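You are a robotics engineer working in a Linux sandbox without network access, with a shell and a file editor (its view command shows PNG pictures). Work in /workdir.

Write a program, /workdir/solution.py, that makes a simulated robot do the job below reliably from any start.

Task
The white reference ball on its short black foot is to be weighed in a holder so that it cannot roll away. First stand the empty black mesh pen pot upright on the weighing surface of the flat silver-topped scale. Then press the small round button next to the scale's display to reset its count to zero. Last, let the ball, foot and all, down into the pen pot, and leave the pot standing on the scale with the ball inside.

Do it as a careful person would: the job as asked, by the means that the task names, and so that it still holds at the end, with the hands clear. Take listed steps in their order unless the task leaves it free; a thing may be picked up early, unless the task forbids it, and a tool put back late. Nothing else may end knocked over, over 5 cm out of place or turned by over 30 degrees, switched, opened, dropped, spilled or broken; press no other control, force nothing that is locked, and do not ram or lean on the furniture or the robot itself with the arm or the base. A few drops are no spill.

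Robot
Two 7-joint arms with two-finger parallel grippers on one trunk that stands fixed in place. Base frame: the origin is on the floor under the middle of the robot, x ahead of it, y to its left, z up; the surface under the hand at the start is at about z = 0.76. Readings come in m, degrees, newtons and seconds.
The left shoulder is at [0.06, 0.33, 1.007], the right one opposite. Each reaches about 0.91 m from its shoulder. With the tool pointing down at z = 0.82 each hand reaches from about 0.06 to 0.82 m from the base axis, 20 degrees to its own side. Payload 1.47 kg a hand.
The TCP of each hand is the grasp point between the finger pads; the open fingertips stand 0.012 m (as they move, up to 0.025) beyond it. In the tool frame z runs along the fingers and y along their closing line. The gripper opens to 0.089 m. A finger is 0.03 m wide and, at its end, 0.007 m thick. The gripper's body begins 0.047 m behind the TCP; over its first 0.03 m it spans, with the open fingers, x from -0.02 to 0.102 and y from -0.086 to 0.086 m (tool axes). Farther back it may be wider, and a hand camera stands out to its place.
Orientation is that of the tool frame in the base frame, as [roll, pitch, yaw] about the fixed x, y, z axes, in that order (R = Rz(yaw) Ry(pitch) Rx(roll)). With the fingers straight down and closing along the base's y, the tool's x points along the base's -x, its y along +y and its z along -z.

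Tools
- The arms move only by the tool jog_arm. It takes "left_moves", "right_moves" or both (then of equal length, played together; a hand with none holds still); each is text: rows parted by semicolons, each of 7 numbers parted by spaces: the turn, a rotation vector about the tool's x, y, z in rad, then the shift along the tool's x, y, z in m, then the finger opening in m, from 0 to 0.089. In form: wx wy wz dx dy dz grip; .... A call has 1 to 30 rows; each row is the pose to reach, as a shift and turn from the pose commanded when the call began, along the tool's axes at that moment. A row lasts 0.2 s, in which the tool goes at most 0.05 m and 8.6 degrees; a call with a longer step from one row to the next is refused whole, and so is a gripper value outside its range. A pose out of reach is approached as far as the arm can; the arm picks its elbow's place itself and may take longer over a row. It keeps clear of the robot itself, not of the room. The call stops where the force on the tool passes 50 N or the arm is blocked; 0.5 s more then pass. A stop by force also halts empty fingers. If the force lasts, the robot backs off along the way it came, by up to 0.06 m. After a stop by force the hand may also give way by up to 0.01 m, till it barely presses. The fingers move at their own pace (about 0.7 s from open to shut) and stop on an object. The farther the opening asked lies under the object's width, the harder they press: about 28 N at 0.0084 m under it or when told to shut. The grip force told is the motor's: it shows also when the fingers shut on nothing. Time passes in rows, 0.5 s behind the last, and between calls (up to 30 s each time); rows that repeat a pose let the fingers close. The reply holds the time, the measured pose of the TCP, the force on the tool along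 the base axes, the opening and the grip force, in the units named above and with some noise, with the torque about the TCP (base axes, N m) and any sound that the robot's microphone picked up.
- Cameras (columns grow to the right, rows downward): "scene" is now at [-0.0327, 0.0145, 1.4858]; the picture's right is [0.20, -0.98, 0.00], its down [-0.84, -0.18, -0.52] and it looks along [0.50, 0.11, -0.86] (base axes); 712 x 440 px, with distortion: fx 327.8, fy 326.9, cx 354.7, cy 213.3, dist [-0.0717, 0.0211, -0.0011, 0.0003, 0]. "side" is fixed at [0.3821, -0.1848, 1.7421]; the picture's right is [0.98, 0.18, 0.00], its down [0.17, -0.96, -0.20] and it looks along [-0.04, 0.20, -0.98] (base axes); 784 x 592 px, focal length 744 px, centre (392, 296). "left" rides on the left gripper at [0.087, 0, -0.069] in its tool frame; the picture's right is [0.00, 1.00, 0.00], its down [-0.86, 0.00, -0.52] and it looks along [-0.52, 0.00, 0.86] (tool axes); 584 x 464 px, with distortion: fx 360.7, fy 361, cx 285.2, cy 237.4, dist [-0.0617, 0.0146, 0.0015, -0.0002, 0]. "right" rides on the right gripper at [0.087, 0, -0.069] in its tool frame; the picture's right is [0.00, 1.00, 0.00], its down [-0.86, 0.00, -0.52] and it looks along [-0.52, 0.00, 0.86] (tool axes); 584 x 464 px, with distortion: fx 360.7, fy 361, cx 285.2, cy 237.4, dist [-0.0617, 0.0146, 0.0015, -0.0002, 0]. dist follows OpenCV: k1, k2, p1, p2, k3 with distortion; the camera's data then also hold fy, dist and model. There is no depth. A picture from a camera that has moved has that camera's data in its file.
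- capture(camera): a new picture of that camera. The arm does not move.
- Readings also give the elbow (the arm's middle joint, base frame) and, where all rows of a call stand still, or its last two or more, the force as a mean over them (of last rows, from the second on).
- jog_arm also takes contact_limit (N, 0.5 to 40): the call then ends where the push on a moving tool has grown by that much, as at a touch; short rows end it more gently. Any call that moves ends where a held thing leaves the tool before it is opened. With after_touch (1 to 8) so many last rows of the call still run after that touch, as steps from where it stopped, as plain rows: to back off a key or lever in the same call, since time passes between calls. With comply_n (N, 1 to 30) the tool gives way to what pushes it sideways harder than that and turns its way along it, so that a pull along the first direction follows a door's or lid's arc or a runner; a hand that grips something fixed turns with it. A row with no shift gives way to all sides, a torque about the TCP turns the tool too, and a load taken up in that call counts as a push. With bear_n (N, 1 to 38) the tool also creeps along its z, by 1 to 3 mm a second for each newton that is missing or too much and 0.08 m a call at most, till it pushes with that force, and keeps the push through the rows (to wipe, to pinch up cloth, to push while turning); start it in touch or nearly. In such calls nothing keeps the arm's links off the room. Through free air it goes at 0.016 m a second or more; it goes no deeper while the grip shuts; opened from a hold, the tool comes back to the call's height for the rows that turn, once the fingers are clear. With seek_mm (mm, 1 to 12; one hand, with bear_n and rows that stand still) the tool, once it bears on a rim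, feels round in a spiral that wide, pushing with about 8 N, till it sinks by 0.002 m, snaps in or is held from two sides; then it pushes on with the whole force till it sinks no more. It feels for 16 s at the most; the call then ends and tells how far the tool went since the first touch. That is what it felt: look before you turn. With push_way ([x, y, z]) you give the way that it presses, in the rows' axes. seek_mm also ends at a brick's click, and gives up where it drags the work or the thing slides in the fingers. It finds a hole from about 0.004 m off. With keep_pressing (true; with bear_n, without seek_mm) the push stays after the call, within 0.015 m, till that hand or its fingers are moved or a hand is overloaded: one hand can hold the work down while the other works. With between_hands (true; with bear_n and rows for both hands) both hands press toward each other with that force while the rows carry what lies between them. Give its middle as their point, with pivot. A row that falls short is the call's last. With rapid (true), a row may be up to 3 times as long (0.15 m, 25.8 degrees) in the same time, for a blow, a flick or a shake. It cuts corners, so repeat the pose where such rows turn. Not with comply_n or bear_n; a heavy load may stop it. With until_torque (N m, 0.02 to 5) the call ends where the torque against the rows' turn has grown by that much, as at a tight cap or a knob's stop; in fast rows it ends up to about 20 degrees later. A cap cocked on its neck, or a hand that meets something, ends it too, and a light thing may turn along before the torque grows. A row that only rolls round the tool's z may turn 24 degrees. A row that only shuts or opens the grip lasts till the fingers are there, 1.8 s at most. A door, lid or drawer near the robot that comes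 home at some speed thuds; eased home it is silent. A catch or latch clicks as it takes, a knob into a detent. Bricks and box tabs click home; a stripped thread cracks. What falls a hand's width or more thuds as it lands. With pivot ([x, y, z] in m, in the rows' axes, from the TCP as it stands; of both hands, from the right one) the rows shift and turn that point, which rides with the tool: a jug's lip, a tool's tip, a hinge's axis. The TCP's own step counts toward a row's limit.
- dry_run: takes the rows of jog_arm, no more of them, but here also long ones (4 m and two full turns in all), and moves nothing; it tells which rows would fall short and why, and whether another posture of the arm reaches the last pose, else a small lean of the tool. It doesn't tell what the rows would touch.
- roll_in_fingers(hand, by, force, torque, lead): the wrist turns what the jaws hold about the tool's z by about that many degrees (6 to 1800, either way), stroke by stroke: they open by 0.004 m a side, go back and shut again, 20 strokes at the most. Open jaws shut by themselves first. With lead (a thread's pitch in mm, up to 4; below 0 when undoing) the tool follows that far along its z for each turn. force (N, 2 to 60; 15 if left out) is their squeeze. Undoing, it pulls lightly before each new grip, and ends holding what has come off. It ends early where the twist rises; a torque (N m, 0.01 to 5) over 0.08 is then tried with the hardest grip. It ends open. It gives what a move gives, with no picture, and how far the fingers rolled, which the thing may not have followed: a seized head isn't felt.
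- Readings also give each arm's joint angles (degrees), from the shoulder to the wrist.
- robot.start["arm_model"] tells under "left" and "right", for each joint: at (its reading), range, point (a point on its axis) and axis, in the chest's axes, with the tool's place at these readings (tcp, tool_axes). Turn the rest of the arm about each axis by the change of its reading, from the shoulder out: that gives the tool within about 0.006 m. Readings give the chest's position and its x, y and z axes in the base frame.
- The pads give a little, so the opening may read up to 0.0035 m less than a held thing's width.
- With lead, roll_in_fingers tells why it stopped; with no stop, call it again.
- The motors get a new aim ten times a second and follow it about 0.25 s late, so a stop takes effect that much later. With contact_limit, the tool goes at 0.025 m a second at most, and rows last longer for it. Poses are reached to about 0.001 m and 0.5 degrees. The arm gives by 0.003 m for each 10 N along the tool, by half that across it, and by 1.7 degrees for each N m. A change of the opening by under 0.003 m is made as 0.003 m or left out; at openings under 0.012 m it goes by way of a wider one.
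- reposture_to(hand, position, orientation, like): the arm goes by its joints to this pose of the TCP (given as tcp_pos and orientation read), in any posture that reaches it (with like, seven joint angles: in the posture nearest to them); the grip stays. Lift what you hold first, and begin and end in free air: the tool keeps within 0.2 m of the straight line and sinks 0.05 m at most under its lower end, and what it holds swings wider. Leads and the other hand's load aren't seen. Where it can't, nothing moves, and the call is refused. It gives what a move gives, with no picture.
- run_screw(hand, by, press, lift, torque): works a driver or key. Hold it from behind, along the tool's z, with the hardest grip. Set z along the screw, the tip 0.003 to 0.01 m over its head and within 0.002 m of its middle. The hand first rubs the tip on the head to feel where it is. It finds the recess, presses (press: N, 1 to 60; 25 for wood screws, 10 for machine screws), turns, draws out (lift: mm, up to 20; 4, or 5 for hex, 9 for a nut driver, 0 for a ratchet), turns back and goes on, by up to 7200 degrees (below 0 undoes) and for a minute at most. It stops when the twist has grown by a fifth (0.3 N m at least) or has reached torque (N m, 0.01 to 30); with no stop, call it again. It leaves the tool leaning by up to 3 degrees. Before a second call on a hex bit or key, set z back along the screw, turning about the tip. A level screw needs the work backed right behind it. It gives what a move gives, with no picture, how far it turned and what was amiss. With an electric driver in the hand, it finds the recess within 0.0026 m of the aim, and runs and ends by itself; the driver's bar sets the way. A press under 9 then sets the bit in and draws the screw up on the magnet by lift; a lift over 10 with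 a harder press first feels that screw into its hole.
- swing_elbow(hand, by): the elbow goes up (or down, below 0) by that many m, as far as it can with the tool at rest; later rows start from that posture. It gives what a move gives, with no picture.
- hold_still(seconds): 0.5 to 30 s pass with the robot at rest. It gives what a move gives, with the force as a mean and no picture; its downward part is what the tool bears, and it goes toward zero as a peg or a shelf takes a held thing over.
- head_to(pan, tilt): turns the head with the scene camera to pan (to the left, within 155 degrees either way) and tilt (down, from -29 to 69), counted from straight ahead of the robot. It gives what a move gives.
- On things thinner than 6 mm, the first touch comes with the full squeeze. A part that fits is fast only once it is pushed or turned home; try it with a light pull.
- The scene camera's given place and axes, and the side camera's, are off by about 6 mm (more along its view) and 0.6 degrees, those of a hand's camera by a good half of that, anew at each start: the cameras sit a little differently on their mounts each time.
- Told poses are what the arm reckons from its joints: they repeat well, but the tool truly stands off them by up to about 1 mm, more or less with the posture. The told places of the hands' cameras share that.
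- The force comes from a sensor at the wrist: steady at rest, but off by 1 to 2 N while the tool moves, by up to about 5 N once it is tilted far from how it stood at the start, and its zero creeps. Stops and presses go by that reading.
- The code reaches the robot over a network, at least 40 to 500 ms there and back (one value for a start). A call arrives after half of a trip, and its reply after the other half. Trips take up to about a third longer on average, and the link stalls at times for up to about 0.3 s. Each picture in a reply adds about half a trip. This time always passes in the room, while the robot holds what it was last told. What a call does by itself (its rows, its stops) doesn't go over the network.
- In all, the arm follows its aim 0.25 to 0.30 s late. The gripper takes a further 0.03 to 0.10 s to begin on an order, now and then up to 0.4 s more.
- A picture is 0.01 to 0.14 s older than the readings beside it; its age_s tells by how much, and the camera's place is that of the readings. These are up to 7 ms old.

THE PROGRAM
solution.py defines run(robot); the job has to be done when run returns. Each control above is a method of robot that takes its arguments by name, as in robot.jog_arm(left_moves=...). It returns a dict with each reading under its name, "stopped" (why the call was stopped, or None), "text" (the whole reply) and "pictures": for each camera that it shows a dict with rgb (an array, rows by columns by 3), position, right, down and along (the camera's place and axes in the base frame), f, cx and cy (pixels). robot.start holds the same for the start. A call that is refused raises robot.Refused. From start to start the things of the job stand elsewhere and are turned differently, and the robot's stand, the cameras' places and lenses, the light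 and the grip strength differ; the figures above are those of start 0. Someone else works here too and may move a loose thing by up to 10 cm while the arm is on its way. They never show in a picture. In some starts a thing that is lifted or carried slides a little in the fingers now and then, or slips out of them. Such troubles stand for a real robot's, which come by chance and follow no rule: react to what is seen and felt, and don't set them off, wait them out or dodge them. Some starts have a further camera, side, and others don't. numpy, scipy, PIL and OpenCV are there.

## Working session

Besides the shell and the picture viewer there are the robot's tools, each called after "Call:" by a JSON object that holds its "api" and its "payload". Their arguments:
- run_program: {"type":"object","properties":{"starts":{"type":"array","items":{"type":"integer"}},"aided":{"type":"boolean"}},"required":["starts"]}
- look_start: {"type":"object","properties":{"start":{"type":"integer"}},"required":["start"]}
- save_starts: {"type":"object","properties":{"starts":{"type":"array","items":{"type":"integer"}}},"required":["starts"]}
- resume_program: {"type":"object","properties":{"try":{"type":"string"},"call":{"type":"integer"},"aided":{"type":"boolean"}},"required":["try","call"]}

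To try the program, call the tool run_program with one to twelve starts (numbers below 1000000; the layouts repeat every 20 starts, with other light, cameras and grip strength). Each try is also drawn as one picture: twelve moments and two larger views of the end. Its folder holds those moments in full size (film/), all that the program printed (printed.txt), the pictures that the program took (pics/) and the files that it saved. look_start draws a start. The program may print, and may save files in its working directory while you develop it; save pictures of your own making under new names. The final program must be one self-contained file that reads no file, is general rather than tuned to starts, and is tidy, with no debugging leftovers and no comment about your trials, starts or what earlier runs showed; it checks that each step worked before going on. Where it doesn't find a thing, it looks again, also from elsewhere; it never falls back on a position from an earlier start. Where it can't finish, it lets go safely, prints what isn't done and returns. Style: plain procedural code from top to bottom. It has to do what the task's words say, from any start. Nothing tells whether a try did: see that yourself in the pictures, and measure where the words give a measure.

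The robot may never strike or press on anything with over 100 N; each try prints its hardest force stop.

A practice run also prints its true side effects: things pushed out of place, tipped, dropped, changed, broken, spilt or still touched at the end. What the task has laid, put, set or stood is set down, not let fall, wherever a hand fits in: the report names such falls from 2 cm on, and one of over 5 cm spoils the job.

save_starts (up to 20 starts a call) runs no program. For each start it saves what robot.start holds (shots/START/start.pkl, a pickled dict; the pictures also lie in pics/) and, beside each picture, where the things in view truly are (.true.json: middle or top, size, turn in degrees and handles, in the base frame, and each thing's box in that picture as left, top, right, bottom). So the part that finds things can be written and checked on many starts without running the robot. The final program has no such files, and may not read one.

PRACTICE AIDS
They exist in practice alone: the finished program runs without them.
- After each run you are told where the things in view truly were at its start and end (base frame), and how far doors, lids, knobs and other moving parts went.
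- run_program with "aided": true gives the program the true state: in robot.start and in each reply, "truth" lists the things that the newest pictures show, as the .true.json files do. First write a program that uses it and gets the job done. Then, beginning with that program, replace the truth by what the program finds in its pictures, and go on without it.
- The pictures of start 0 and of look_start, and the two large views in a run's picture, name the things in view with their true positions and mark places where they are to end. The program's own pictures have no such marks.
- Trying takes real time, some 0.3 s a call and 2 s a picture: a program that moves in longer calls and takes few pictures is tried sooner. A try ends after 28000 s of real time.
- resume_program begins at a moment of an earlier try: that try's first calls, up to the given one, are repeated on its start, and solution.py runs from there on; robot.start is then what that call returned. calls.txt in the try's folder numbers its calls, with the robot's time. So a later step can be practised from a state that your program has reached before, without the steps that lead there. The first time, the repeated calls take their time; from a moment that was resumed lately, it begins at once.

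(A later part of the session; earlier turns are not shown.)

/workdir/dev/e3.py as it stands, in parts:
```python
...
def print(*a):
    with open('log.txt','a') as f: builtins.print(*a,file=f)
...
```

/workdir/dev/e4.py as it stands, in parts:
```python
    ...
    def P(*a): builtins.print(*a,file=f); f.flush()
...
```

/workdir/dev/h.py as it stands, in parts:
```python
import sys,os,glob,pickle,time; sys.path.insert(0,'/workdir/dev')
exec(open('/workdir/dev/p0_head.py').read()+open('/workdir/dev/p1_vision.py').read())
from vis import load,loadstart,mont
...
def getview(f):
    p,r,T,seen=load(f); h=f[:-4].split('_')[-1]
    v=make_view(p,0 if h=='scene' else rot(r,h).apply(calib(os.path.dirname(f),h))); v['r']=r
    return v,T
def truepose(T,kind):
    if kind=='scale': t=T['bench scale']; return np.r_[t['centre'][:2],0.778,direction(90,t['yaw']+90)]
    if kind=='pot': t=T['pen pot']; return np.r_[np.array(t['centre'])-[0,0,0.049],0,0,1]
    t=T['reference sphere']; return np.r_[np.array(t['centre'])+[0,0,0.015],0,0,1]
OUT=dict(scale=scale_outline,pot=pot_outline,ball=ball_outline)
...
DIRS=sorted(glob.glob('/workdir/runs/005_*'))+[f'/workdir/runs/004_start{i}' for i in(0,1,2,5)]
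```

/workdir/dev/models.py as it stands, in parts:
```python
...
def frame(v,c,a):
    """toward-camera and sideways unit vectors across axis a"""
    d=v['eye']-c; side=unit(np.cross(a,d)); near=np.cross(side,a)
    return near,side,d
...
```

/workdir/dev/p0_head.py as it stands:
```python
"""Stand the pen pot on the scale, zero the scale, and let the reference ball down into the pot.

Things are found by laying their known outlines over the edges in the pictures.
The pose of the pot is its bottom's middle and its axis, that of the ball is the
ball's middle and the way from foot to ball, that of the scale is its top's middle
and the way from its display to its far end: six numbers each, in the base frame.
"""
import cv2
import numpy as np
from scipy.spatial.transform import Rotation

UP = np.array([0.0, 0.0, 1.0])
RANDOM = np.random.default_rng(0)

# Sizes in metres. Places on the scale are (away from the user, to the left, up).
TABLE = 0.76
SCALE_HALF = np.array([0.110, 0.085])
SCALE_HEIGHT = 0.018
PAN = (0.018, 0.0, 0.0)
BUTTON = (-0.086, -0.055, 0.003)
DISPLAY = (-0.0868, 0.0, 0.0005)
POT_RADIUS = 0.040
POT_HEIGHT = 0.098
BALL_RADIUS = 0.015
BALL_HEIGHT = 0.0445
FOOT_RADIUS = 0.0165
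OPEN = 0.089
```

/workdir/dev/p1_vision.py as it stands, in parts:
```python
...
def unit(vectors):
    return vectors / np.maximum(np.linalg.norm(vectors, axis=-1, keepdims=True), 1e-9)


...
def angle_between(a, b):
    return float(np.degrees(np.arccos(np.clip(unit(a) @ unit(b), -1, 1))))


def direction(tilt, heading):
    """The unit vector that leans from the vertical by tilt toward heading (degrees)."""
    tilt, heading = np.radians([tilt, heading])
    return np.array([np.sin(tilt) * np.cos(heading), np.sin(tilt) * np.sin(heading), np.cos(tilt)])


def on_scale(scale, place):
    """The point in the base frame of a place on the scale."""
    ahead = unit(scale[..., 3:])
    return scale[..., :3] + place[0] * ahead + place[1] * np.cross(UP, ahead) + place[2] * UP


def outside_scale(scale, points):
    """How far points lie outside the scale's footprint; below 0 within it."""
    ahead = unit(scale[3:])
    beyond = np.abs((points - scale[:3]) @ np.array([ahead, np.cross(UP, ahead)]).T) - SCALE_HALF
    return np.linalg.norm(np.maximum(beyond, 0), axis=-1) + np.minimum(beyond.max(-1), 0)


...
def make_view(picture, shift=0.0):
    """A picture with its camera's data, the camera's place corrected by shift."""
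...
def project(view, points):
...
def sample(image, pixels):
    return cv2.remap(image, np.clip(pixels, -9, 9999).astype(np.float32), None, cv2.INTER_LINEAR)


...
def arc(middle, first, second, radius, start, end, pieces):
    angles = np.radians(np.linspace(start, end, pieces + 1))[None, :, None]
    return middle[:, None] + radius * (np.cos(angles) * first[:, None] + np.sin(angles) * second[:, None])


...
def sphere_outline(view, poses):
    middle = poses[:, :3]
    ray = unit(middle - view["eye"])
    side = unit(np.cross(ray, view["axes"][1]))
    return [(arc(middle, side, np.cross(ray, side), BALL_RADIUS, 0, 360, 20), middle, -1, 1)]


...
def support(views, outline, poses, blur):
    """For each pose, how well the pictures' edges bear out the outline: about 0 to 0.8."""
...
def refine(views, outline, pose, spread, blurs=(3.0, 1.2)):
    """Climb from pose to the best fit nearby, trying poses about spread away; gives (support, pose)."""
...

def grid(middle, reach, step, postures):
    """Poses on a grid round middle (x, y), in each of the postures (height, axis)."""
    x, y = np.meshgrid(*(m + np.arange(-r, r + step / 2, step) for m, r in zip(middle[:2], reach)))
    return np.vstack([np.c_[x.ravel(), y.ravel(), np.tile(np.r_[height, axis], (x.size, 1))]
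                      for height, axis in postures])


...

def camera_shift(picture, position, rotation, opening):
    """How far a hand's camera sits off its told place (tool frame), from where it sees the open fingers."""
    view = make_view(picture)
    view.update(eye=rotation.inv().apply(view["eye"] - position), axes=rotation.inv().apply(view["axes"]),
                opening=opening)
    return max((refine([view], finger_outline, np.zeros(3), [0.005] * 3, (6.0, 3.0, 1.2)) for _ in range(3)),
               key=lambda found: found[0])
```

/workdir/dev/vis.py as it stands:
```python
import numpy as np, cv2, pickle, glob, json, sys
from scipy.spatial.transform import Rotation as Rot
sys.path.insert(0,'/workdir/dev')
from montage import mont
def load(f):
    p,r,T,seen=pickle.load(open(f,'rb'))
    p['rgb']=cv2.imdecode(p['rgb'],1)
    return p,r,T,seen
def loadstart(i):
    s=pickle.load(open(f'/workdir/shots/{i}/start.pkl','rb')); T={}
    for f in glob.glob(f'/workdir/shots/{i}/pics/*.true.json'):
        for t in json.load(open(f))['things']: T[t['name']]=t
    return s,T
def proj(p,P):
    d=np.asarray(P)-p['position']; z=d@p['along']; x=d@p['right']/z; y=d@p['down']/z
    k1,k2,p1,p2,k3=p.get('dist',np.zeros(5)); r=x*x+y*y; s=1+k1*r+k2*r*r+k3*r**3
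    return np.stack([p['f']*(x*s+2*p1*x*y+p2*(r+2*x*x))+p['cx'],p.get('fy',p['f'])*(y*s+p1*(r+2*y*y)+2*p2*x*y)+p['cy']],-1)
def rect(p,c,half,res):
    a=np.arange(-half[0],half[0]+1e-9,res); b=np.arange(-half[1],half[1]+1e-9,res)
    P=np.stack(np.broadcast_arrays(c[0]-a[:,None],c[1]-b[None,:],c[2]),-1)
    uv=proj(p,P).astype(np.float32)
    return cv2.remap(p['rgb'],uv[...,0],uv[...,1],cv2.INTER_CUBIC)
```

```bash
cd /workdir/dev && python - <<'E'
s=open('p1_vision.py').read()
a=s.index('def grid(middle'); b=s.index('def camera_shift')
s=s[:a]+s[b:]
s=s.replace('''(arc(middle, side, np.cross(ray, side), BALL_RADIUS, 0, 360, 20), middle, -1, 1)]''','''(arc(middle, side, np.cross(ray, side), BALL_RADIUS, 0, 360, 20), middle, 0, 1)]''')
open('p1_vision.py','w').write(s)
E
cat > p2_search.py <<'E'


# ---------------------------------------------------------------- searching the pictures

THINGS = {
    "scale": {"outline": scale_outline, "step": 0.008, "sure": 0.30},
    "pot": {"outline": pot_outline, "step": 0.006, "sure": 0.22, "tilts": (17, 90),
            "rings": ((0, POT_RADIUS), (POT_HEIGHT / 2, POT_RADIUS), (POT_HEIGHT, POT_RADIUS))},
    "ball": {"outline": ball_outline, "step": 0.004, "sure": 0.28, "tilts": (65, 92, 118),
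             "rings": ((-BALL_HEIGHT, FOOT_RADIUS), (-0.006, 0.014), (0, BALL_RADIUS), (0.006, 0.014))},
}


def settle(name, poses, scale):
    """The poses, raised or lowered till the thing rests on the table or on the scale."""
    origin, axis = poses[:, :3], unit(poses[:, 3:])
    if name == "scale":
        return np.c_[origin[:, :2], np.full(len(poses), TABLE + SCALE_HEIGHT), axis]
    side = unit(np.cross(axis, UP) + (1e-6, 0, 0))
    points = np.hstack([arc(origin + along * axis, side, np.cross(axis, side), radius, 0, 360, 12)
                        for along, radius in THINGS[name]["rings"]])
    floor = TABLE + SCALE_HEIGHT * (outside_scale(scale, points) < 0)
    return np.c_[origin + UP * (floor - points[..., 2]).max(1, keepdims=True), axis]


def postures(name, any_way):
    """The axes that a thing has as it is meant to stand, or any way it may have come to rest."""
    if name == "scale":
        return [direction(90, heading) for heading in (range(0, 360, 6) if any_way else range(-18, 19, 6))]
    if any_way:
        return [direction(tilt, heading) for tilt in THINGS[name]["tilts"] for heading in range(0, 360, 15)]
    return [UP]


def in_picture(view, points):
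    pixels = project(view, points)
    return np.all((pixels > 5) & (pixels < np.array(view["rgb"].shape[1::-1]) - 5), axis=-1)


def search(views, name, scale, middle, reach, any_way=False):
    """The best fit of a thing within reach (x, y) of middle; gives (support, pose)."""
    outline, step = THINGS[name]["outline"], THINGS[name]["step"]
    x, y = np.meshgrid(*(m + np.arange(-r, r + step / 2, step) for m, r in zip(middle, np.ones(2) * reach)))
    spots = np.c_[x.ravel(), y.ravel(), np.full(x.size, TABLE + 0.03)]
    spots = spots[np.any([in_picture(view, spots) for view in views], axis=0)]
    if not len(spots):
        return 0.0, None
    poses = np.vstack([settle(name, np.c_[spots, np.tile(axis, (len(spots), 1))], scale)
                       for axis in postures(name, any_way)])
    distance = min(np.linalg.norm(spots.mean(0) - view["eye"]) for view in views)
    blur = float(np.clip(round(0.7 * step * views[0]["focal"][0] / distance), 3, 9))
    poses = poses[np.argsort(-support(views, outline, poses, blur))]
    if name == "scale":
        spread = (step, step, 0, 0.04, 0.04, 0)
    elif any_way:
        spread = (step, step, step * (len(views) > 1), 0.12, 0.12, 0.12)
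    else:
        spread = (step, step, 0, 0, 0, 0)
    fits = []
    while len(poses) and len(fits) < 4:
        fits.append(refine(views, outline, poses[0], spread, (blur, 1.2)))
        poses = poses[np.linalg.norm((poses - poses[0]) * (1, 1, 1, 0.03, 0.03, 0.03), axis=1) > 0.015]
    fit, pose = max(fits, key=lambda found: found[0])
    return fit, np.r_[pose[:3], unit(pose[3:])]
E
sed -i "s#+open('/workdir/dev/p1_vision.py').read())#+open('/workdir/dev/p1_vision.py').read()+open('/workdir/dev/p2_search.py').read())#" h.py
cat > t1.py <<'E'
from h import *
for d in DIRS:
    out=os.path.basename(d)
    for kind in ('scale','pot','ball'):
        for cam in('left','right'):
            v,T=getview(sorted(glob.glob(f'{d}/*survey_{cam}.pkl'))[0]); P=truepose(T,kind); S=truepose(T,'scale')
            t=time.time(); s,x=search([v],kind,S,(0.48,0),(0.22,0.55)); t=time.time()-t
            e=np.linalg.norm(x[:3]-P[:3])*1000
            out+=f' | {kind[0]}{cam[0]} {s:.2f} '+(f'{e:4.1f}' if e<20 else f'({x[0]:.2f},{x[1]:.2f})')
    print(out,'%.1f'%t)
E
time python t1.py
```

```text
005_start10 | sl 0.60  3.4 | sr 0.49  2.7 | pl 0.03 (0.53,-0.15) | pr 0.59  5.2 | bl 0.45  1.1 | br 0.15 (0.64,-0.47) 0.7
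005_start11 | sl 0.59  4.9 | sr 0.66  4.5 | pl 0.02 (0.26,0.51) | pr 0.52  3.9 | bl 0.35  1.1 | br 0.17 (0.69,-0.13) 0.7
005_start12 | sl 0.57  5.9 | sr 0.52  1.1 | pl 0.00 (0.23,0.54) | pr 0.60  1.6 | bl 0.45  2.2 | br 0.13 (0.54,-0.35) 0.6
005_start13 | sl 0.59  3.2 | sr 0.47  1.9 | pl 0.01 (0.57,0.54) | pr 0.63  0.7 | bl 0.38  1.3 | br 0.14 (0.47,-0.12) 0.6
005_start3 | sl 0.50  2.4 | sr 0.59  3.2 | pl 0.08 (0.61,0.54) | pr 0.47  2.7 | bl 0.40  1.4 | br 0.17 (0.33,-0.28) 0.6
005_start4 | sl 0.62  3.0 | sr 0.62  5.6 | pl 0.02 (0.54,0.54) | pr 0.44  2.8 | bl 0.42  1.2 | br 0.17 (0.69,-0.15) 0.6
005_start6 | sl 0.50  1.6 | sr 0.61  1.6 | pl 0.04 (0.26,0.01) | pr 0.45  0.8 | bl 0.39  1.1 | br 0.24 (0.65,-0.30) 0.6
005_start7 | sl 0.62  1.8 | sr 0.52  2.6 | pl 0.02 (0.63,0.53) | pr 0.55  1.9 | bl 0.37  1.2 | br 0.15 (0.46,-0.14) 0.6
005_start8 | sl 0.55  3.9 | sr 0.62  4.6 | pl 0.03 (0.57,0.54) | pr 0.36  2.9 | bl 0.41  3.7 | br 0.15 (0.36,-0.12) 0.6
005_start9 | sl 0.63  3.0 | sr 0.66  1.7 | pl 0.03 (0.26,0.01) | pr 0.57  1.1 | bl 0.34  1.3 | br 0.14 (0.69,-0.13) 0.6
004_start0 | sl 0.57  4.8 | sr 0.67  3.0 | pl 0.00 (0.55,0.52) | pr 0.66  3.4 | bl 0.41  2.3 | br 0.18 (0.69,-0.15) 0.6
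004_start1 | sl 0.53  4.5 | sr 0.60  2.6 | pl 0.07 (0.57,0.54) | pr 0.57  4.8 | bl 0.33  1.5 | br 0.16 (0.36,-0.12) 0.7
004_start2 | sl 0.56  2.9 | sr 0.61  4.5 | pl 0.08 (0.61,0.54) | pr 0.48  2.5 | bl 0.49  1.4 | br 0.16 (0.32,-0.28) 0.6
004_start5 | sl 0.66  0.6 | sr 0.62  1.8 | pl 0.05 (0.58,0.52) | pr 0.59  0.4 | bl 0.35  0.6 | br 0.15 (0.37,-0.03) 0.6
real	1m7.186s
user	1m6.172s
sys	0m1.128s
```

```bash
cd /workdir/dev && cat > t2.py <<'E'
from h import *
# in-hand slide: 1-D scan along the tool's z
for kind,names in (('pot',['potgrip_right','potheld_right','potover_right']),('ball',['ballheld_left','ballnear_left','ballraised_left','ballover_left'])):
  for name in names:
    out=name
    for d in DIRS:
      for f in sorted(glob.glob(f'{d}/*{name}.pkl')):
        v,T=getview(f)
        t=T['pen pot' if kind=='pot' else 'reference sphere']
        if t['tilt']>8: continue
        P=truepose(T,kind)
        zs=np.arange(-0.035,0.02,0.0005)
        best=[]
        S=np.max([support([v],OUT[kind],P+np.c_[dx+0*zs,dy+0*zs,zs,0*zs,0*zs,0*zs],2.0) for dx in(0,) for dy in (-0.001,0,0.001)],axis=0)
        k=S.argmax(); far=abs(zs-zs[k])>0.004
        out+=' %.1f(%.2f/%.2f)'%(zs[k]*1000,S[k],S[far].max())
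    print(out)
E
python t2.py
```

```text
potgrip_right 0.0(0.12/-0.01) 1.0(0.16/-0.02) -0.5(0.11/0.00) 3.5(0.19/-0.02) 1.0(0.12/-0.01) 1.0(0.12/0.02) -3.0(0.09/0.08) 1.5(0.10/0.00) -0.5(0.11/0.03) 0.0(0.07/0.02) 0.0(0.04/-0.01) -0.5(0.11/-0.01) 0.5(0.13/0.04)
potheld_right -0.5(0.15/0.01) 1.0(0.16/0.00) 0.0(0.13/0.03) 3.0(0.17/-0.04) 0.5(0.46/0.08) -1.0(0.11/0.06) 1.0(0.12/0.10) 1.5(0.14/-0.00) 0.5(0.15/0.04) -0.5(0.10/0.04) 0.0(0.06/-0.02) -1.0(0.12/-0.03) 0.5(0.15/0.06) 1.0(0.13/0.10) 1.0(0.13/0.06) 1.5(0.13/0.03) -0.5(0.47/0.08)
potover_right 0.0(0.04/-0.02) 1.5(0.03/-0.03) -0.5(0.03/-0.00) 1.5(0.12/-0.04) 0.0(0.01/-0.03) 0.0(0.01/0.01) 1.0(0.03/0.02) -1.0(0.35/-0.02) -1.0(0.19/-0.06) 0.0(0.01/-0.02) -0.5(0.05/-0.01) -0.5(0.02/-0.01) -1.5(0.02/-0.03) 11.0(-0.01/-0.01) 1.0(0.02/-0.03) -1.0(0.39/0.10)
ballheld_left -1.0(0.45/0.24) -1.0(0.48/0.20) -1.5(0.46/0.31) -2.0(0.49/0.17) -1.0(0.47/0.28) -0.5(0.50/0.20) -2.0(0.50/0.18) -0.5(0.47/0.21) 0.0(0.48/0.18) -2.5(0.49/0.18) 0.0(0.45/0.23) -1.0(0.51/0.26) 0.0(0.48/0.20)
ballnear_left -1.0(0.45/0.26) -2.0(0.49/0.23) -0.5(0.49/0.29) -2.0(0.53/0.21) -1.0(0.46/0.24) 0.0(0.47/0.16) -2.5(0.50/0.24) -0.5(0.47/0.19) -1.0(0.45/0.22) -1.0(0.45/0.16) -1.0(0.46/0.22) -1.0(0.56/0.29) 0.5(0.32/0.16)
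ballraised_left -1.5(0.38/0.16) -1.0(0.52/0.21) -0.5(0.51/0.26) -1.0(0.42/0.18) 0.5(0.42/0.21) -0.5(0.48/0.16) -3.0(0.46/0.17) -1.0(0.52/0.19) -1.5(0.48/0.24) -1.0(0.51/0.24) -0.5(0.43/0.20) 0.0(0.46/0.16)
ballover_left -1.0(0.24/0.05) 0.5(0.27/0.06) 0.5(0.24/0.07) -0.5(0.23/0.07) 0.0(0.23/0.05) -0.5(0.29/0.06) -2.0(0.23/0.02) -2.0(0.29/0.07) -1.5(0.26/0.08) -0.5(0.23/0.02) 0.0(0.23/0.08) -1.0(0.28/0.14)
```

```bash
cd /workdir/dev && cat > p0_head.py <<'E'
"""Stand the pen pot on the scale, zero the scale, and let the reference ball down into the pot.

Things are found by laying their known outlines over the edges in the hand cameras' pictures.
The pose of the pot is its bottom's middle and its axis, that of the ball is the
ball's middle and the way from foot to ball, that of the scale is its top's middle
and the way from its display to its far end: six numbers each, in the base frame.
"""
import cv2
import numpy as np
from scipy.spatial.transform import Rotation

UP = np.array([0.0, 0.0, 1.0])
RANDOM = np.random.default_rng(0)

# Sizes in metres. Places on the scale are (away from the user, to the left, up).
TABLE = 0.76
SCALE_HALF = np.array([0.110, 0.085])
SCALE_HEIGHT = 0.018
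PAN = (0.018, 0.0, 0.0)
BUTTON = (-0.086, -0.055, 0.003)
DISPLAY = (-0.0868, 0.0, 0.0005)
POT_RADIUS = 0.040
POT_HEIGHT = 0.098
BALL_RADIUS = 0.015
BALL_HEIGHT = 0.0445
FOOT_RADIUS = 0.0165

# The robot. The knuckles lie behind the TCP and are too wide to enter the pot.
SIDES = {"left": 1, "right": -1}
DOWN = Rotation.from_euler("xyz", [180, 0, 180], degrees=True)
WRIST_STOP = np.radians(-55)
OPEN = 0.089
SHUT_TIP = 0.024
KNUCKLES = 0.0225
TRAVEL_HEIGHT = TABLE + 0.19
LOOKOUTS = ((0.36, 0.22, 1.10), (0.47, 0.16, 1.06), (0.32, 0.38, 1.04), (0.29, 0.16, 1.02))


class Unfinished(Exception):
    """The job can't go on; the text says why."""
E
cat > p2_search.py <<'E'


# ---------------------------------------------------------------- searching a picture
# step: the search grid's width. sure: the support from which a thing counts as seen.
# tilts: how it may rest after a fall. rings: (place on its axis, radius) of its surface.
# holds: (place on its axis, how far beyond the TCP) where it may be gripped, best first.
# hovers: how far off the hand looks before it grips. slack: how far it may slide in the grip.

THINGS = {
    "scale": {"outline": scale_outline, "step": 0.008, "sure": 0.30},
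    "pot": {"outline": pot_outline, "step": 0.006, "sure": 0.18, "tilts": (17, 90),
            "rings": ((0, POT_RADIUS), (POT_HEIGHT / 2, POT_RADIUS), (POT_HEIGHT, POT_RADIUS)),
            "holds": ((POT_HEIGHT - 0.030, 0), (POT_HEIGHT - 0.015, 0)), "hovers": (0.09, 0.06),
            "opening": OPEN, "width": 0.079, "tip": 0.015, "slack": 0.006},
    "ball": {"outline": ball_outline, "step": 0.004, "sure": 0.26, "tilts": (65, 92, 118),
             "rings": ((-BALL_HEIGHT, FOOT_RADIUS), (-0.006, 0.014), (0, BALL_RADIUS), (0.006, 0.014)),
             "holds": ((0, 0.0155), (0, 0.018)), "hovers": (0.065, 0.035),
             "opening": 0.05, "width": 0.0295, "tip": 0.0225, "slack": 0.003},
}


def surface_points(name, poses):
    origin, axis = poses[:, :3], unit(poses[:, 3:])
    side = unit(np.cross(axis, UP) + (1e-6, 0, 0))
    return np.hstack([arc(origin + along * axis, side, np.cross(axis, side), radius, 0, 360, 12)
                      for along, radius in THINGS[name]["rings"]])


def settle(name, poses, scale):
    """The poses, raised or lowered till the thing rests on the table or on the scale."""
    if name == "scale":
        return np.c_[poses[:, :2], np.full(len(poses), TABLE + SCALE_HEIGHT), poses[:, 3:]]
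    points = surface_points(name, poses)
    floor = TABLE + SCALE_HEIGHT * (outside_scale(scale, points) < 0)
    return np.c_[poses[:, :3] + UP * (floor - points[..., 2]).max(1, keepdims=True), poses[:, 3:]]


def postures(name, any_way):
    """The axes of a thing that stands as it is meant to, or else any way it may have come to rest."""
    if name == "scale":
        return [direction(90, heading) for heading in (range(0, 360, 6) if any_way else range(-18, 19, 6))]
    if any_way:
        return [direction(tilt, heading) for tilt in THINGS[name]["tilts"] for heading in range(0, 360, 15)]
    return [UP]


def in_picture(view, points):
    pixels = project(view, points)
    return np.all((pixels > 5) & (pixels < np.array(view["rgb"].shape[1::-1]) - 5), axis=-1)


def search(views, name, scale, middle, reach, any_way=False):
    """The best fit of a thing within reach (x, y) of middle; gives (support, pose)."""
    outline, step = THINGS[name]["outline"], THINGS[name]["step"]
    if any_way and np.max(reach) > 0.1:
        step *= 1.7
    x, y = np.meshgrid(*(m + np.arange(-r, r + step / 2, step) for m, r in zip(middle, np.ones(2) * reach)))
    spots = np.c_[x.ravel(), y.ravel(), np.full(x.size, TABLE + 0.03)]
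    spots = spots[np.any([in_picture(view, spots) for view in views], axis=0)]
    if not len(spots):
        return 0.0, None
    poses = np.vstack([settle(name, np.c_[spots, np.tile(axis, (len(spots), 1))], scale)
                       for axis in postures(name, any_way)])
    distance = min(np.linalg.norm(spots.mean(0) - view["eye"]) for view in views)
    blur = float(np.clip(round(0.7 * step * views[0]["focal"][0] / distance), 3, 9))
    poses = poses[np.argsort(-support(views, outline, poses, blur))]
    if name == "scale":
        spread = (step, step, 0, 0.04, 0.04, 0)
    elif any_way:
        spread = (step, step, step * (len(views) > 1), 0.12, 0.12, 0.12)
    else:
        spread = (step, step, 0, 0, 0, 0)
    fits = []
    while len(poses) and len(fits) < 4:
        fits.append(refine(views, outline, poses[0], spread, (blur, 1.2)))
        poses = poses[np.linalg.norm((poses - poses[0]) * (1, 1, 1, 0.03, 0.03, 0.03), axis=1) > 0.015]
    fit, pose = max(fits, key=lambda found: found[0])
    return fit, np.r_[pose[:3], unit(pose[3:])]


def display_shows_zero(view, scale):
    """Whether the display's writing is as short as "0 g"; it is centred, so more digits widen it."""
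    along, across = np.meshgrid(np.arange(-8, 8.1, 0.5), np.arange(-25, 25.1, 0.5), indexing="ij")
    points = on_scale(scale, (DISPLAY[0] + along[..., None] / 1000, across[..., None] / 1000, DISPLAY[2]))
    grey = sample(view["rgb"].mean(2), project(view, points))
    ink = np.percentile(grey, 80) - grey.min(0)
    written = across[0][ink > 0.45 * ink.max()]
    return bool(ink.max() > 50 and -17 < written.min() < -9 and 9 < written.max() < 17)
E
cat > p3_motion.py <<'E'


# ---------------------------------------------------------------- moving the hands
# A hand's pose is six numbers too: its TCP, its lean from straight down (x and y of a
# rotation vector) and its yaw, which is counted so that it never crosses the wrist's stop.

def orientation(poses):
    return Rotation.from_rotvec(poses[..., 3:] * (1, 1, 0)) * Rotation.from_rotvec(poses[..., 3:] * UP) * DOWN


def make_pose(position, rotation):
    back = -rotation.apply(UP)
    lean = unit(np.cross(UP, back)) * np.arccos(np.clip(back[..., 2:], -1, 1))
    yaw = (Rotation.from_rotvec(lean).inv() * rotation * DOWN.inv()).as_rotvec()[..., 2:]
    return np.concatenate([position, lean[..., :2], (yaw - WRIST_STOP) % (2 * np.pi) + WRIST_STOP], -1)


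def pointing_down(position):
    return np.r_[position, 0, 0, 0]


def shifted(pose, by):
    return np.r_[pose[:3] + by, pose[3:]]


def at_height(pose, height):
    return shifted(pose, (height - pose[2]) * UP)


def backed_off(pose, distance):
    return shifted(pose, -distance * orientation(pose).apply(UP))


def hand_pose(job, hand):
    rotation = Rotation.from_euler("xyz", job["reading"][hand + "_orientation"], degrees=True)
    return make_pose(np.array(job["reading"][hand + "_tcp_pos"]), rotation)


def rows_through(job, hand, poses):
    """The argument of jog_arm or dry_run that takes a hand through poses."""
    start = hand_pose(job, hand)
    to_tool = orientation(start).inv()
    turns = (to_tool * orientation(poses)).as_rotvec()
    for turn, before in zip(turns[1:], turns):
        if turn @ before < -1:
            turn -= 2 * np.pi * unit(turn)
    rows = np.c_[turns, to_tool.apply(poses[:, :3] - start[:3]), np.full(len(poses), job["opening"][hand])]
    return {hand + "_moves": ";".join(" ".join(f"{value:.5f}" for value in row) for row in rows)}


def move(job, hand, goal, step=0.04, limit=None):
    """Go straight to goal, or till a touch of limit newtons; True if the hand arrives unhindered."""
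    guard = {"contact_limit": limit} if limit else {}
    while True:
        start = hand_pose(job, hand)
        turn = np.linalg.norm(goal[3:5] - start[3:5]) + abs(goal[5] - start[5])
        count = int(max(np.linalg.norm(goal[:3] - start[:3]) / step, np.degrees(turn) / 7.5)) + 1
        poses = np.linspace(start, goal, count + 1)[1:23]
        job["reading"] = job["robot"].jog_arm(**rows_through(job, hand, poses), **guard)
        miss = hand_pose(job, hand) - poses[-1]
        if job["reading"]["stopped"] or np.linalg.norm(miss[:3]) > 0.005 or np.linalg.norm(miss[3:]) > 0.06:
            return False
        if len(poses) == count:
            return True


def set_fingers(job, hand, opening):
    """Open or shut the fingers with the hand at rest; gives the opening that they reach."""
    job["opening"][hand] = opening
    job["reading"] = job["robot"].jog_arm(**rows_through(job, hand, np.array([hand_pose(job, hand)] * 2)))
    return job["reading"][hand + "_grip_width"]


def over_the_top(start, goal, height):
    """The stops of a way that rises to height, crosses and sinks to goal."""
    return [at_height(start, max(start[2], height)), at_height(goal, max(goal[2], height)), goal]


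def follow(job, hand, stops, step=0.04):
    for stop in stops:
        if np.abs(stop - hand_pose(job, hand))[:3].max() > 0.0015 or np.abs(stop - hand_pose(job, hand)).max() > 0.02:
            if not move(job, hand, stop, step):
                return False
    return True


def travel(job, hand, goal):
    """Take the empty hand to goal, above whatever stands on the table."""
    return follow(job, hand, over_the_top(hand_pose(job, hand), goal, TRAVEL_HEIGHT))


def reachable(job, hand, stops):
    stops = [hand_pose(job, hand)] + stops
    poses = np.vstack([np.linspace(start, end, 8)[1:] for start, end in zip(stops, stops[1:])])
    return "short" not in job["robot"].dry_run(**rows_through(job, hand, poses))["text"]


# ---------------------------------------------------------------- planning

def hand_points(name):
    """Points over the fingers, knuckles, body and wrist of a hand that is opened for a thing (tool frame)."""
    pad, tip = THINGS[name]["opening"] / 2, THINGS[name]["tip"]
    boxes = (((-0.015, 0.015, 3), (pad, pad + 0.008, 2), (tip - 0.035, tip, 3)),
             ((-0.015, 0.015, 3), (pad, pad + 0.023, 2), (-0.047, tip - 0.035, 3)),
             ((-0.020, 0.102, 7), (0, pad + 0.042, 5), (-0.077, -0.047, 2)),
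             ((-0.050, 0.102, 6), (0, 0.055, 3), (-0.250, -0.090, 5)))
    half = np.vstack([np.stack(np.meshgrid(*(np.linspace(*span) for span in box)), -1).reshape(-1, 3)
                      for box in boxes])
    return np.vstack([half, half * (1, -1, 1)])


def clearance(job, poses, points):
    """For each pose of a hand, how far points that ride with it stay off the table, the scale and the pot."""
    points = poses[:, None, :3] + points @ orientation(poses).as_matrix().transpose(0, 2, 1)
    height = points[..., 2] - TABLE
    gaps = [height, np.maximum(outside_scale(job["scale"], points), height - SCALE_HEIGHT)]
    if job["pot"] is not None:
        offset, axis = points - job["pot"][:3], job["pot"][3:]
        gaps.append(np.maximum(np.linalg.norm(np.cross(offset, axis), axis=-1) - POT_RADIUS,
                               np.abs(offset @ axis - POT_HEIGHT / 2) - POT_HEIGHT / 2))
    return np.min(gaps, axis=(0, 2))


def turn_between(axis, other):
    return Rotation.from_rotvec(unit(np.cross(axis, other)) * np.radians(angle_between(axis, other)))


def plan_grasp(job, hand, name):
    """A clear and reachable grip across the thing's axis, with the tool as near to that axis as may be.

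    A positive slant has the camera on top once the thing is upright, which leaves more room below.
    """
    thing, origin, axis = THINGS[name], job[name][:3], job[name][3:]
    hold, spin, slant = (part.ravel() for part in np.meshgrid(range(2), range(0, 360, 15), range(-40, 81, 5)))
    along, beyond = np.array(thing["holds"])[hold].T[..., None]
    rotations = turn_between(UP, axis) * Rotation.from_euler("ZY", np.c_[spin, slant], degrees=True) * DOWN
    grasps = make_pose(origin + along * axis - beyond * rotations.apply(UP), rotations)
    lean, yaw = np.degrees(np.linalg.norm(grasps[:, 3:5], axis=1)), np.degrees(grasps[:, 5])
    cost = np.abs(slant) + 0.8 * lean + 0.05 * np.abs(yaw) + 15 * hold
    cost[clearance(job, grasps, hand_points(name)) < 0.002] = np.inf
    for best in np.argsort(cost)[:40]:
        hover = backed_off(grasps[best], thing["hovers"][0])
        way = over_the_top(hand_pose(job, hand), hover, TRAVEL_HEIGHT)[1:] + [grasps[best]]
        if (cost[best] < np.inf
                and clearance(job, np.linspace(hover, grasps[best], 10), hand_points(name)).min() >= 0.002
                and reachable(job, hand, way)):
            return grasps[best]
    return None


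def plan_carry(job, hand, name, held, spot):
    """The stops of a low, clear and reachable way that ends with the held thing upright at spot."""
    start = hand_pose(job, hand)
    upright = turn_between(orientation(start).apply(held[3:]), UP) * orientation(start)
    rotations = Rotation.from_euler("z", np.arange(0, 360, 15)[:, None], degrees=True) * upright
    goals = make_pose(spot - rotations.apply(held[:3]), rotations)
    toward_room = unit(np.array([-1, 1.5 * SIDES[hand], 0]))
    cost = rotations.apply(UP) @ toward_room + 0.1 * np.abs(goals[:, 5] - start[5])
    points = np.vstack([hand_points(name), surface_points(name, held[None])[0]])
    for goal in goals[np.argsort(cost)]:
        for height in np.arange(max(start[2], goal[2]), TRAVEL_HEIGHT + 0.06, 0.015):
            stops = over_the_top(start, goal, height)
            way = np.vstack([np.linspace(stops[0], stops[1], 20), np.linspace(stops[1], goal, 5)])
            if clearance(job, way, points).min() > 0.004:
                if reachable(job, hand, stops):
                    return stops
                break
    return None
E
cat > p4_steps.py <<'E'


# ---------------------------------------------------------------- looking

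def look(job, hand):
    picture = job["robot"].capture(camera=hand)["pictures"][hand]
    return make_view(picture, orientation(hand_pose(job, hand)).apply(job["shift"][hand]))


def to_lookout(job, hand):
    job["opening"][hand] = OPEN
    travel(job, hand, pointing_down(np.multiply(LOOKOUTS[job["misses"] % len(LOOKOUTS)], (1, SIDES[hand], 1))))


def calibrate(job):
    """Learn from the open fingers in its picture how each hand's camera sits on its mount."""
    for hand in SIDES:
        to_lookout(job, hand)
    for hand in SIDES:
        opening, pose = set_fingers(job, hand, OPEN), hand_pose(job, hand)
        picture = job["robot"].capture(camera=hand)["pictures"][hand]
        fit, shift = camera_shift(picture, pose[:3], orientation(pose), opening)
        job["shift"][hand] = shift * (fit > 0.35)


def survey(job):
    """Take both hands up to their lookouts, the lower one first, and look over the table."""
    for hand in sorted(SIDES, key=lambda hand: hand_pose(job, hand)[2]):
        to_lookout(job, hand)
    job["views"] = [look(job, hand) for hand in SIDES]


def find(job, name):
    """Search the whole table for a thing, from one pair of lookouts after the other."""
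    thing = THINGS[name]
    for _ in LOOKOUTS:
        for any_way in (False, True):
            fit, pose = max((search([view], name, job["scale"], (0.48, 0), (0.24, 0.55), any_way)
                             for view in job["views"]), key=lambda found: found[0])
            if fit >= thing["sure"]:
                if name == "scale":
                    pose = search(job["views"], name, None, pose, 0.008, any_way)[1]
                job[name] = pose
                return
        job["misses"] += 1
        survey(job)
    raise Unfinished(f"the {name} is nowhere to be seen")


def confirm(job, view, name, within):
    """Whether a thing is seen within so far of where it was last; if so, its place is brought up to date."""
    spread = (0.004, 0.004, 0, 0, 0, 0)
    fit, pose = refine([view], THINGS[name]["outline"], job[name], spread, (5.0, 1.2))
    if fit < THINGS[name]["sure"] or np.linalg.norm(pose[:3] - job[name][:3]) > within:
        return False
    job[name] = pose
    return True


def stands_upright(pose):
    return angle_between(pose[3:], UP) < 4


def inspect(job, hand, name):
    """Look at a thing from two sides to learn how it stands or lies; True if both pictures show it."""
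    thing, views = THINGS[name], []
    for side in (0.045, -0.045):
        offset = (0.04 * (job["misses"] % 3 - 1), side * SIDES[hand], 0)
        travel(job, hand, at_height(pointing_down(job[name][:3] + offset), TRAVEL_HEIGHT + 0.01))
        views.append(look(job, hand))
    fit, pose = search(views, name, job["scale"], job[name], 0.05)
    if fit < 0.45:
        fallen_fit, fallen = search(views, name, job["scale"], job[name], 0.045, any_way=True)
        if fallen_fit > fit + 0.05 and angle_between(fallen[3:], UP) > (35 if name == "ball" else 6):
            pose = fallen
    if pose is None or min(support([view], thing["outline"], pose[None], 1.2)[0] for view in views) < thing["sure"]:
        return False
    job[name] = pose
    return True


def depth_in_hand(job, hand, name, held):
    """How much farther along the fingers than held (its pose in the tool frame) a thing is seen to be."""
    pose, depths = hand_pose(job, hand), np.arange(-0.008, 0.04, 0.0005)
    rotation = orientation(pose)
    poses = np.c_[pose[:3] + rotation.apply(held[:3] + depths[:, None] * UP),
                  np.tile(rotation.apply(held[3:]), (len(depths), 1))]
    return depths[support([look(job, hand)], THINGS[name]["outline"], poses, 2.0).argmax()]


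# ---------------------------------------------------------------- handling

def nearer_hand(job, point):
    return "left" if np.cross(job["scale"][3:], point[:3] - job["scale"][:3])[2] > 0 else "right"


def holds(job, hand, name):
    return abs(job["reading"][hand + "_grip_width"] - THINGS[name]["width"]) < 0.005


def let_go(job, hand, name):
    """Open the fingers round a thing and draw the hand back along them."""
    set_fingers(job, hand, THINGS[name]["opening"])
    job["held"] = None
    move(job, hand, backed_off(hand_pose(job, hand), 0.06), 0.02)


def set_down(job, hand, name):
    """Lower what the hand holds till it is felt to rest, and let go of it."""
    if holds(job, hand, name):
        move(job, hand, at_height(hand_pose(job, hand), TABLE + 0.02), 0.003, limit=3)
    let_go(job, hand, name)


def grip(job, hand, name):
    """Close the hand on a thing; gives the thing's pose in the tool frame, or None if it isn't gripped."""
    thing = THINGS[name]
    grasp = plan_grasp(job, hand, name) if inspect(job, hand, name) else None
    if grasp is None:
        job["misses"] += 1
        return None
    offset = shifted(grasp, -job[name][:3])
    job["opening"][hand] = thing["opening"]
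    for distance, way in zip(thing["hovers"], (travel, move)):
        arrived = way(job, hand, backed_off(shifted(offset, job[name][:3]), distance))
        if not (arrived and confirm(job, look(job, hand), name, 0.004)):
            return None
    grasp = shifted(offset, job[name][:3])
    move(job, hand, backed_off(grasp, thing["hovers"][-1] - 0.003))
    if move(job, hand, grasp, 0.01, limit=4):
        set_fingers(job, hand, thing["width"] - 0.011)
    if not holds(job, hand, name):
        let_go(job, hand, name)
        return None
    job["held"] = hand, name
    to_tool = orientation(hand_pose(job, hand)).inv()
    return np.r_[to_tool.apply(job[name][:3] - hand_pose(job, hand)[:3]), to_tool.apply(job[name][3:])]


def bring_beside_scale(job, hand, name):
    """Pick a thing up and bring it, upright and low, next to the pan; gives its pose in the tool frame.

    A thing that has slid, or that can't be held along its axis, is stood there for a new grip; this
    gives None, as does any other mishap.
    """
    held = grip(job, hand, name)
    if held is None:
        return None
    depth = depth_in_hand(job, hand, name, held)
    job[name] = None
    spot = on_scale(job["scale"], (PAN[0], SIDES[hand] * (SCALE_HALF[1] + 0.065), 0.012 - THINGS[name]["rings"][0][0]))
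    stops = plan_carry(job, hand, name, held, spot)
    if stops and follow(job, hand, stops, 0.03) and holds(job, hand, name):
        if stands_upright(-held) and depth_in_hand(job, hand, name, held) - depth < THINGS[name]["slack"]:
            return held
    set_down(job, hand, name)
    return None


# ---------------------------------------------------------------- the job's steps

def pot_on_pan(job):
    return stands_upright(job["pot"]) and np.linalg.norm(job["pot"][:3] - on_scale(job["scale"], PAN)) < 0.025


def stand_pot(job):
    hand = nearer_hand(job, job["pot"])
    held = bring_beside_scale(job, hand, "pot")
    if held is None:
        return
    beside, watcher = hand_pose(job, hand), "left" if hand == "right" else "right"
    if confirm(job, look(job, watcher), "scale", 0.008):
        over_pan = at_height(shifted(beside, on_scale(job["scale"], PAN) - beside[:3]), beside[2])
        if not (move(job, hand, over_pan, 0.02, limit=2) and confirm(job, look(job, watcher), "scale", 0.012)):
            move(job, hand, beside, 0.02, limit=4)
    set_down(job, hand, "pot")


def sees_zero(job):
    """Read the display from several places, since a lamp's reflection may hide it."""
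    for hand, offset in (("left", (0, 0.17, 0.2)), ("left", (-0.06, 0.22, 0.18)), ("right", (0, -0.2, 0.2))):
        travel(job, hand, pointing_down(on_scale(job["scale"], np.add(DISPLAY, offset))))
        view = look(job, hand)
        if confirm(job, view, "scale", 0.02) and display_shows_zero(view, job["scale"]):
            return True
        to_lookout(job, hand)
    return False


def zero_scale(job):
    hand = nearer_hand(job, on_scale(job["scale"], BUTTON))
    job["opening"][hand] = 0
    travel(job, hand, pointing_down(on_scale(job["scale"], np.add(BUTTON, (-0.02, 0, 0.09)))))
    if not confirm(job, look(job, hand), "scale", 0.008):
        return
    touch = pointing_down(on_scale(job["scale"], BUTTON) + SHUT_TIP * UP)
    pressed = (move(job, hand, shifted(touch, 0.01 * UP))
               and not move(job, hand, shifted(touch, -0.01 * UP), 0.002, limit=8))
    to_lookout(job, hand)
    job["zeroed"] = pressed and sees_zero(job)


def lower_ball(job):
    hand = nearer_hand(job, job["ball"])
    held = bring_beside_scale(job, hand, "ball")
    if held is None:
        return
    beside = hand_pose(job, hand)
    rim = job["pot"][2] + POT_HEIGHT
    raised = at_height(beside, rim + 0.018 + BALL_HEIGHT + held[2])
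    job["offered"] = True
    if (follow(job, hand, [raised, shifted(raised, (job["pot"][:3] - raised[:3]) * (1, 1, 0))])
            and confirm(job, look(job, hand), "pot", 0.012)):
        over_pot = np.r_[job["pot"][:2], raised[2:]]
        if follow(job, hand, [over_pot, at_height(over_pot, rim - KNUCKLES + 0.016)], 0.03):
            move(job, hand, at_height(over_pot, rim - KNUCKLES - 0.01), 0.003, limit=2)
            if holds(job, hand, "ball") and hand_pose(job, hand)[2] < rim - KNUCKLES + 0.008:
                move(job, hand, shifted(hand_pose(job, hand), 0.003 * UP))
                set_fingers(job, hand, THINGS["ball"]["width"] + 0.0035)
                job["held"] = None
    move(job, hand, at_height(hand_pose(job, hand), raised[2]), 0.02)
    if job["held"] and holds(job, hand, "ball"):
        follow(job, hand, [raised, beside])
        set_down(job, hand, "ball")
    job["held"] = None


def ball_in_pot(job):
    """Look down into the pot, from two places if need be."""
    for hand, ahead in (("left", 0.04), ("right", 0.01)):
        travel(job, hand, pointing_down(job["pot"][:3] + (ahead, 0, POT_HEIGHT + 0.11)))
        view = look(job, hand)
        to_lookout(job, hand)
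        for any_way in (False, True):
            fit, ball = search([view], "ball", job["scale"], job["pot"], 0.025, any_way)
            if fit >= THINGS["ball"]["sure"] and np.linalg.norm(ball[:2] - job["pot"][:2]) < POT_RADIUS - 0.008:
                return True
    return False


def do_job(job):
    """Look over the table and take the step that is due, till the ball is seen in the pot."""
    calibrate(job)
    for _ in range(20):
        survey(job)
        find(job, "scale")
        find(job, "pot")
        job["placed"] = pot_on_pan(job)
        if not job["placed"]:
            stand_pot(job)
        elif not job["zeroed"]:
            zero_scale(job)
        elif job["offered"] and ball_in_pot(job):
            return
        else:
            find(job, "ball")
            lower_ball(job)
    raise Unfinished("a step keeps failing")


def run(robot):
    job = {"robot": robot, "reading": robot.start, "opening": dict.fromkeys(SIDES, OPEN), "shift": {},
           "scale": None, "pot": None, "ball": None, "held": None, "views": [], "misses": 0,
           "placed": False, "zeroed": False, "offered": False}
    try:
        do_job(job)
        print("Done: the pot stands on the zeroed scale with the ball inside.")
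    except (Unfinished, robot.Refused) as reason:
        left_undone = ["standing the pot on the scale"] * (not job["placed"])
        left_undone += ["zeroing the scale"] * (not job["zeroed"]) + ["letting the ball into the pot"]
        print(f"Not done: {', '.join(left_undone)} ({reason}).")
        if job["held"]:
            set_down(job, *job["held"])
        for hand in SIDES:
            to_lookout(job, hand)
E
cat > p9_dev.py <<'E'


# ================= development wrapper
import pickle, time, inspect as _inspect
np.set_printoptions(precision=4, suppress=True, linewidth=250)
_T = {}; _N = [0]; _JOB = [None]
_NAMES = {"pot": "pen pot", "ball": "reference sphere", "scale": "bench scale"}
def _log(*a):
    with open("log.txt", "a") as f: print("%6.1f" % (_JOB[0]["reading"]["clock"] if _JOB[0] else 0), *a, file=f)
def _truth(r):
    t = r.get("truth")
    if not t: return
    for x in (t["things"] if isinstance(t, dict) else t):
        k = x["name"]
        if k in _T and k in _NAMES.values() and (np.linalg.norm(np.array(x["centre"]) - _T[k]["centre"]) > 0.0015 or x.get("tilt") != _T[k].get("tilt")):
            _log("   TRUTH", k, x["centre"], "tilt", x.get("tilt"))
        _T[k] = x
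def _err(name, pose):
    if pose is None or _NAMES[name] not in _T: return ""
    c = pose[:3] + unit(pose[3:]) * {"pot": 0.049, "ball": -0.015, "scale": 0}[name] - UP * 0.009 * (name == "scale")
    return "err %s tilt %.0f/%s" % (((c - _T[_NAMES[name]]["centre"]) * 1000).round(1), angle_between(pose[3:], UP), _T[_NAMES[name]].get("tilt"))
_look, _move, _search, _refine, _set = look, move, search, refine, set_fingers
def look(job, hand):
    r = job["robot"].capture(camera=hand); p = r["pictures"][hand]; _truth(r); _N[0] += 1
    v = make_view(p, orientation(hand_pose(job, hand)).apply(job["shift"][hand]))
    q = dict(v); q["rgb"] = cv2.imencode(".jpg", p["rgb"], [1, 98])[1]
    who = _inspect.stack()[1].function.strip("<>")
    pickle.dump((q, hand_pose(job, hand), dict(_T), {k: job[k] for k in _NAMES}), open("%02d_%s_%s.pk" % (_N[0], who, hand), "wb"))
    _log("look", _N[0], who, hand)
    return v
def move(job, hand, goal, step=0.04, limit=None):
    _JOB[0] = job
    ok = _move(job, hand, goal, step, limit); r = job["reading"]; p = hand_pose(job, hand)
    _log("move", hand[0], p[:3], np.degrees(p[3:]).round(), "miss", ((p - goal)[:3] * 1000).round(1), "lim", limit, "F", r[hand + "_contact_force"], "w", r[hand + "_grip_width"], "" if ok else "FALSE " + (r["stopped"] or "")[:90])
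    return ok
def set_fingers(job, hand, opening):
    w = _set(job, hand, opening); _log("fingers", hand, round(opening, 4), w, job["reading"][hand + "_gripper_force"]); return w
def search(views, name, scale, middle, reach, any_way=False):
    t = time.time(); fit, pose = _search(views, name, scale, middle, reach, any_way)
    _log("  search", name, len(views), reach, any_way, "fit %.2f" % fit, pose, _err(name, pose), "%.1fs" % (time.time() - t))
    return fit, pose
def refine(views, outline, pose, spread, blurs=(3.0, 1.2)):
    fit, new = _refine(views, outline, pose, spread, blurs)
    who = _inspect.stack()[1].function
    if who == "confirm":
        name = outline.__name__.split("_")[0]
        _log("  confirm", name, "fit %.2f" % fit, "moved", ((new - pose)[:2] * 1000).round(1), _err(name, new))
    return fit, new
def _wrap(name):
    f = globals()[name]
    def g(*a, **k):
        if name in ("stand_pot", "zero_scale", "lower_ball", "set_down"): _log(">>>", name)
        r = f(*a, **k)
        if name not in ("stand_pot", "zero_scale", "lower_ball", "set_down"): _log("<<<", name, r)
        return r
    globals()[name] = g
for _n in "stand_pot zero_scale lower_ball set_down camera_shift inspect depth_in_hand plan_grasp display_shows_zero ball_in_pot grip".split(): _wrap(_n)
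E
cat > build.sh <<'E'
#!/bin/bash
cd /workdir/dev
cat p0_head.py p1_vision.py p2_search.py p3_motion.py p4_steps.py > final.py
if [ "$1" = final ]; then cp final.py ../solution.py; else cat final.py p9_dev.py "$@" > ../solution.py; fi
python -m py_compile ../solution.py && wc -l final.py
E
chmod +x build.sh; ./build.sh; rm -rf ../__pycache__
```

```text
788 final.py
```

Call:
{"api": "run_program", "payload": {"starts": [0,6], "aided": true}}

```text
start 0: the program ran to its end; ended at 139 s after 97 calls; force stops 0; side effects: none; picture: runs/007_start0/film.png
truly, at the start (base frame, m): pen pot middle [0.507, -0.192, 0.809], turned -132.0 degrees; bench scale pan top [0.538, 0.0, 0.778], turned -90.0 degrees; bench scale tare button middle [0.434, -0.055, 0.779], slid to -0.0 (shut 0.0, open 0.002); reference sphere middle [0.382, 0.131, 0.789], turned -138.0 degrees; bench scale middle [0.52, 0.0, 0.769], turned -90.0 degrees; broken bronze impeller middle [0.695, -0.23, 0.774], turned -90.0 degrees; nylon gear middle [0.7, -0.33, 0.773], turned -90.0 degrees
truly, at the end (base frame, m): pen pot middle [0.541, -0.002, 0.827], turned -134.0 degrees; bench scale pan top [0.538, 0.0, 0.778], turned -90.0 degrees; bench scale tare button middle [0.434, -0.055, 0.779], slid to -0.0 (shut 0.0, open 0.002); reference sphere middle [0.542, -0.002, 0.811], turned -139.0 degrees; bench scale middle [0.52, 0.0, 0.769], turned -90.0 degrees
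truly, parts that move: bench scale tare button slides from 0 (shut) to 2 (open) mm: -0 at the start, -0 to 1.5 on the way, -0 at the end; scan button slides from 0 (shut) to 3 (open) mm: -0 at the start, -0 to -0 on the way, -0 at the end
Done: the pot stands on the zeroed scale with the ball inside.

start 6: the program ran to its end; ended at 118 s after 93 calls; force stops 0; side effects: none; picture: runs/007_start6/film.png
truly, at the start (base frame, m): pen pot middle [0.353, -0.245, 0.809], turned -139.0 degrees; bench scale pan top [0.488, -0.05, 0.778], turned -90.0 degrees; bench scale tare button middle [0.384, -0.105, 0.779], slid to -0.0 (shut 0.0, open 0.002); reference sphere middle [0.454, 0.208, 0.789], turned -111.0 degrees; bench scale middle [0.47, -0.05, 0.769], turned -90.0 degrees
truly, at the end (base frame, m): pen pot middle [0.488, -0.053, 0.827], turned -140.0 degrees; bench scale pan top [0.488, -0.05, 0.778], turned -90.0 degrees; bench scale tare button middle [0.384, -0.105, 0.779], slid to -0.0 (shut 0.0, open 0.002); reference sphere middle [0.488, -0.057, 0.811], turned -111.0 degrees; bench scale middle [0.47, -0.05, 0.769], turned -90.0 degrees; cast bracket middle [0.65, -0.175, 0.785], turned -70.0 degrees; broken bronze impeller middle [0.645, -0.28, 0.774], turned -90.0 degrees
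truly, parts that move: bench scale tare button slides from 0 (shut) to 2 (open) mm: -0 at the start, -0 to 1.6 on the way, -0 at the end; scan button slides from 0 (shut) to 3 (open) mm: -0 at the start, -0 to -0 on the way, -0 at the end
Done: the pot stands on the zeroed scale with the ball inside.
```

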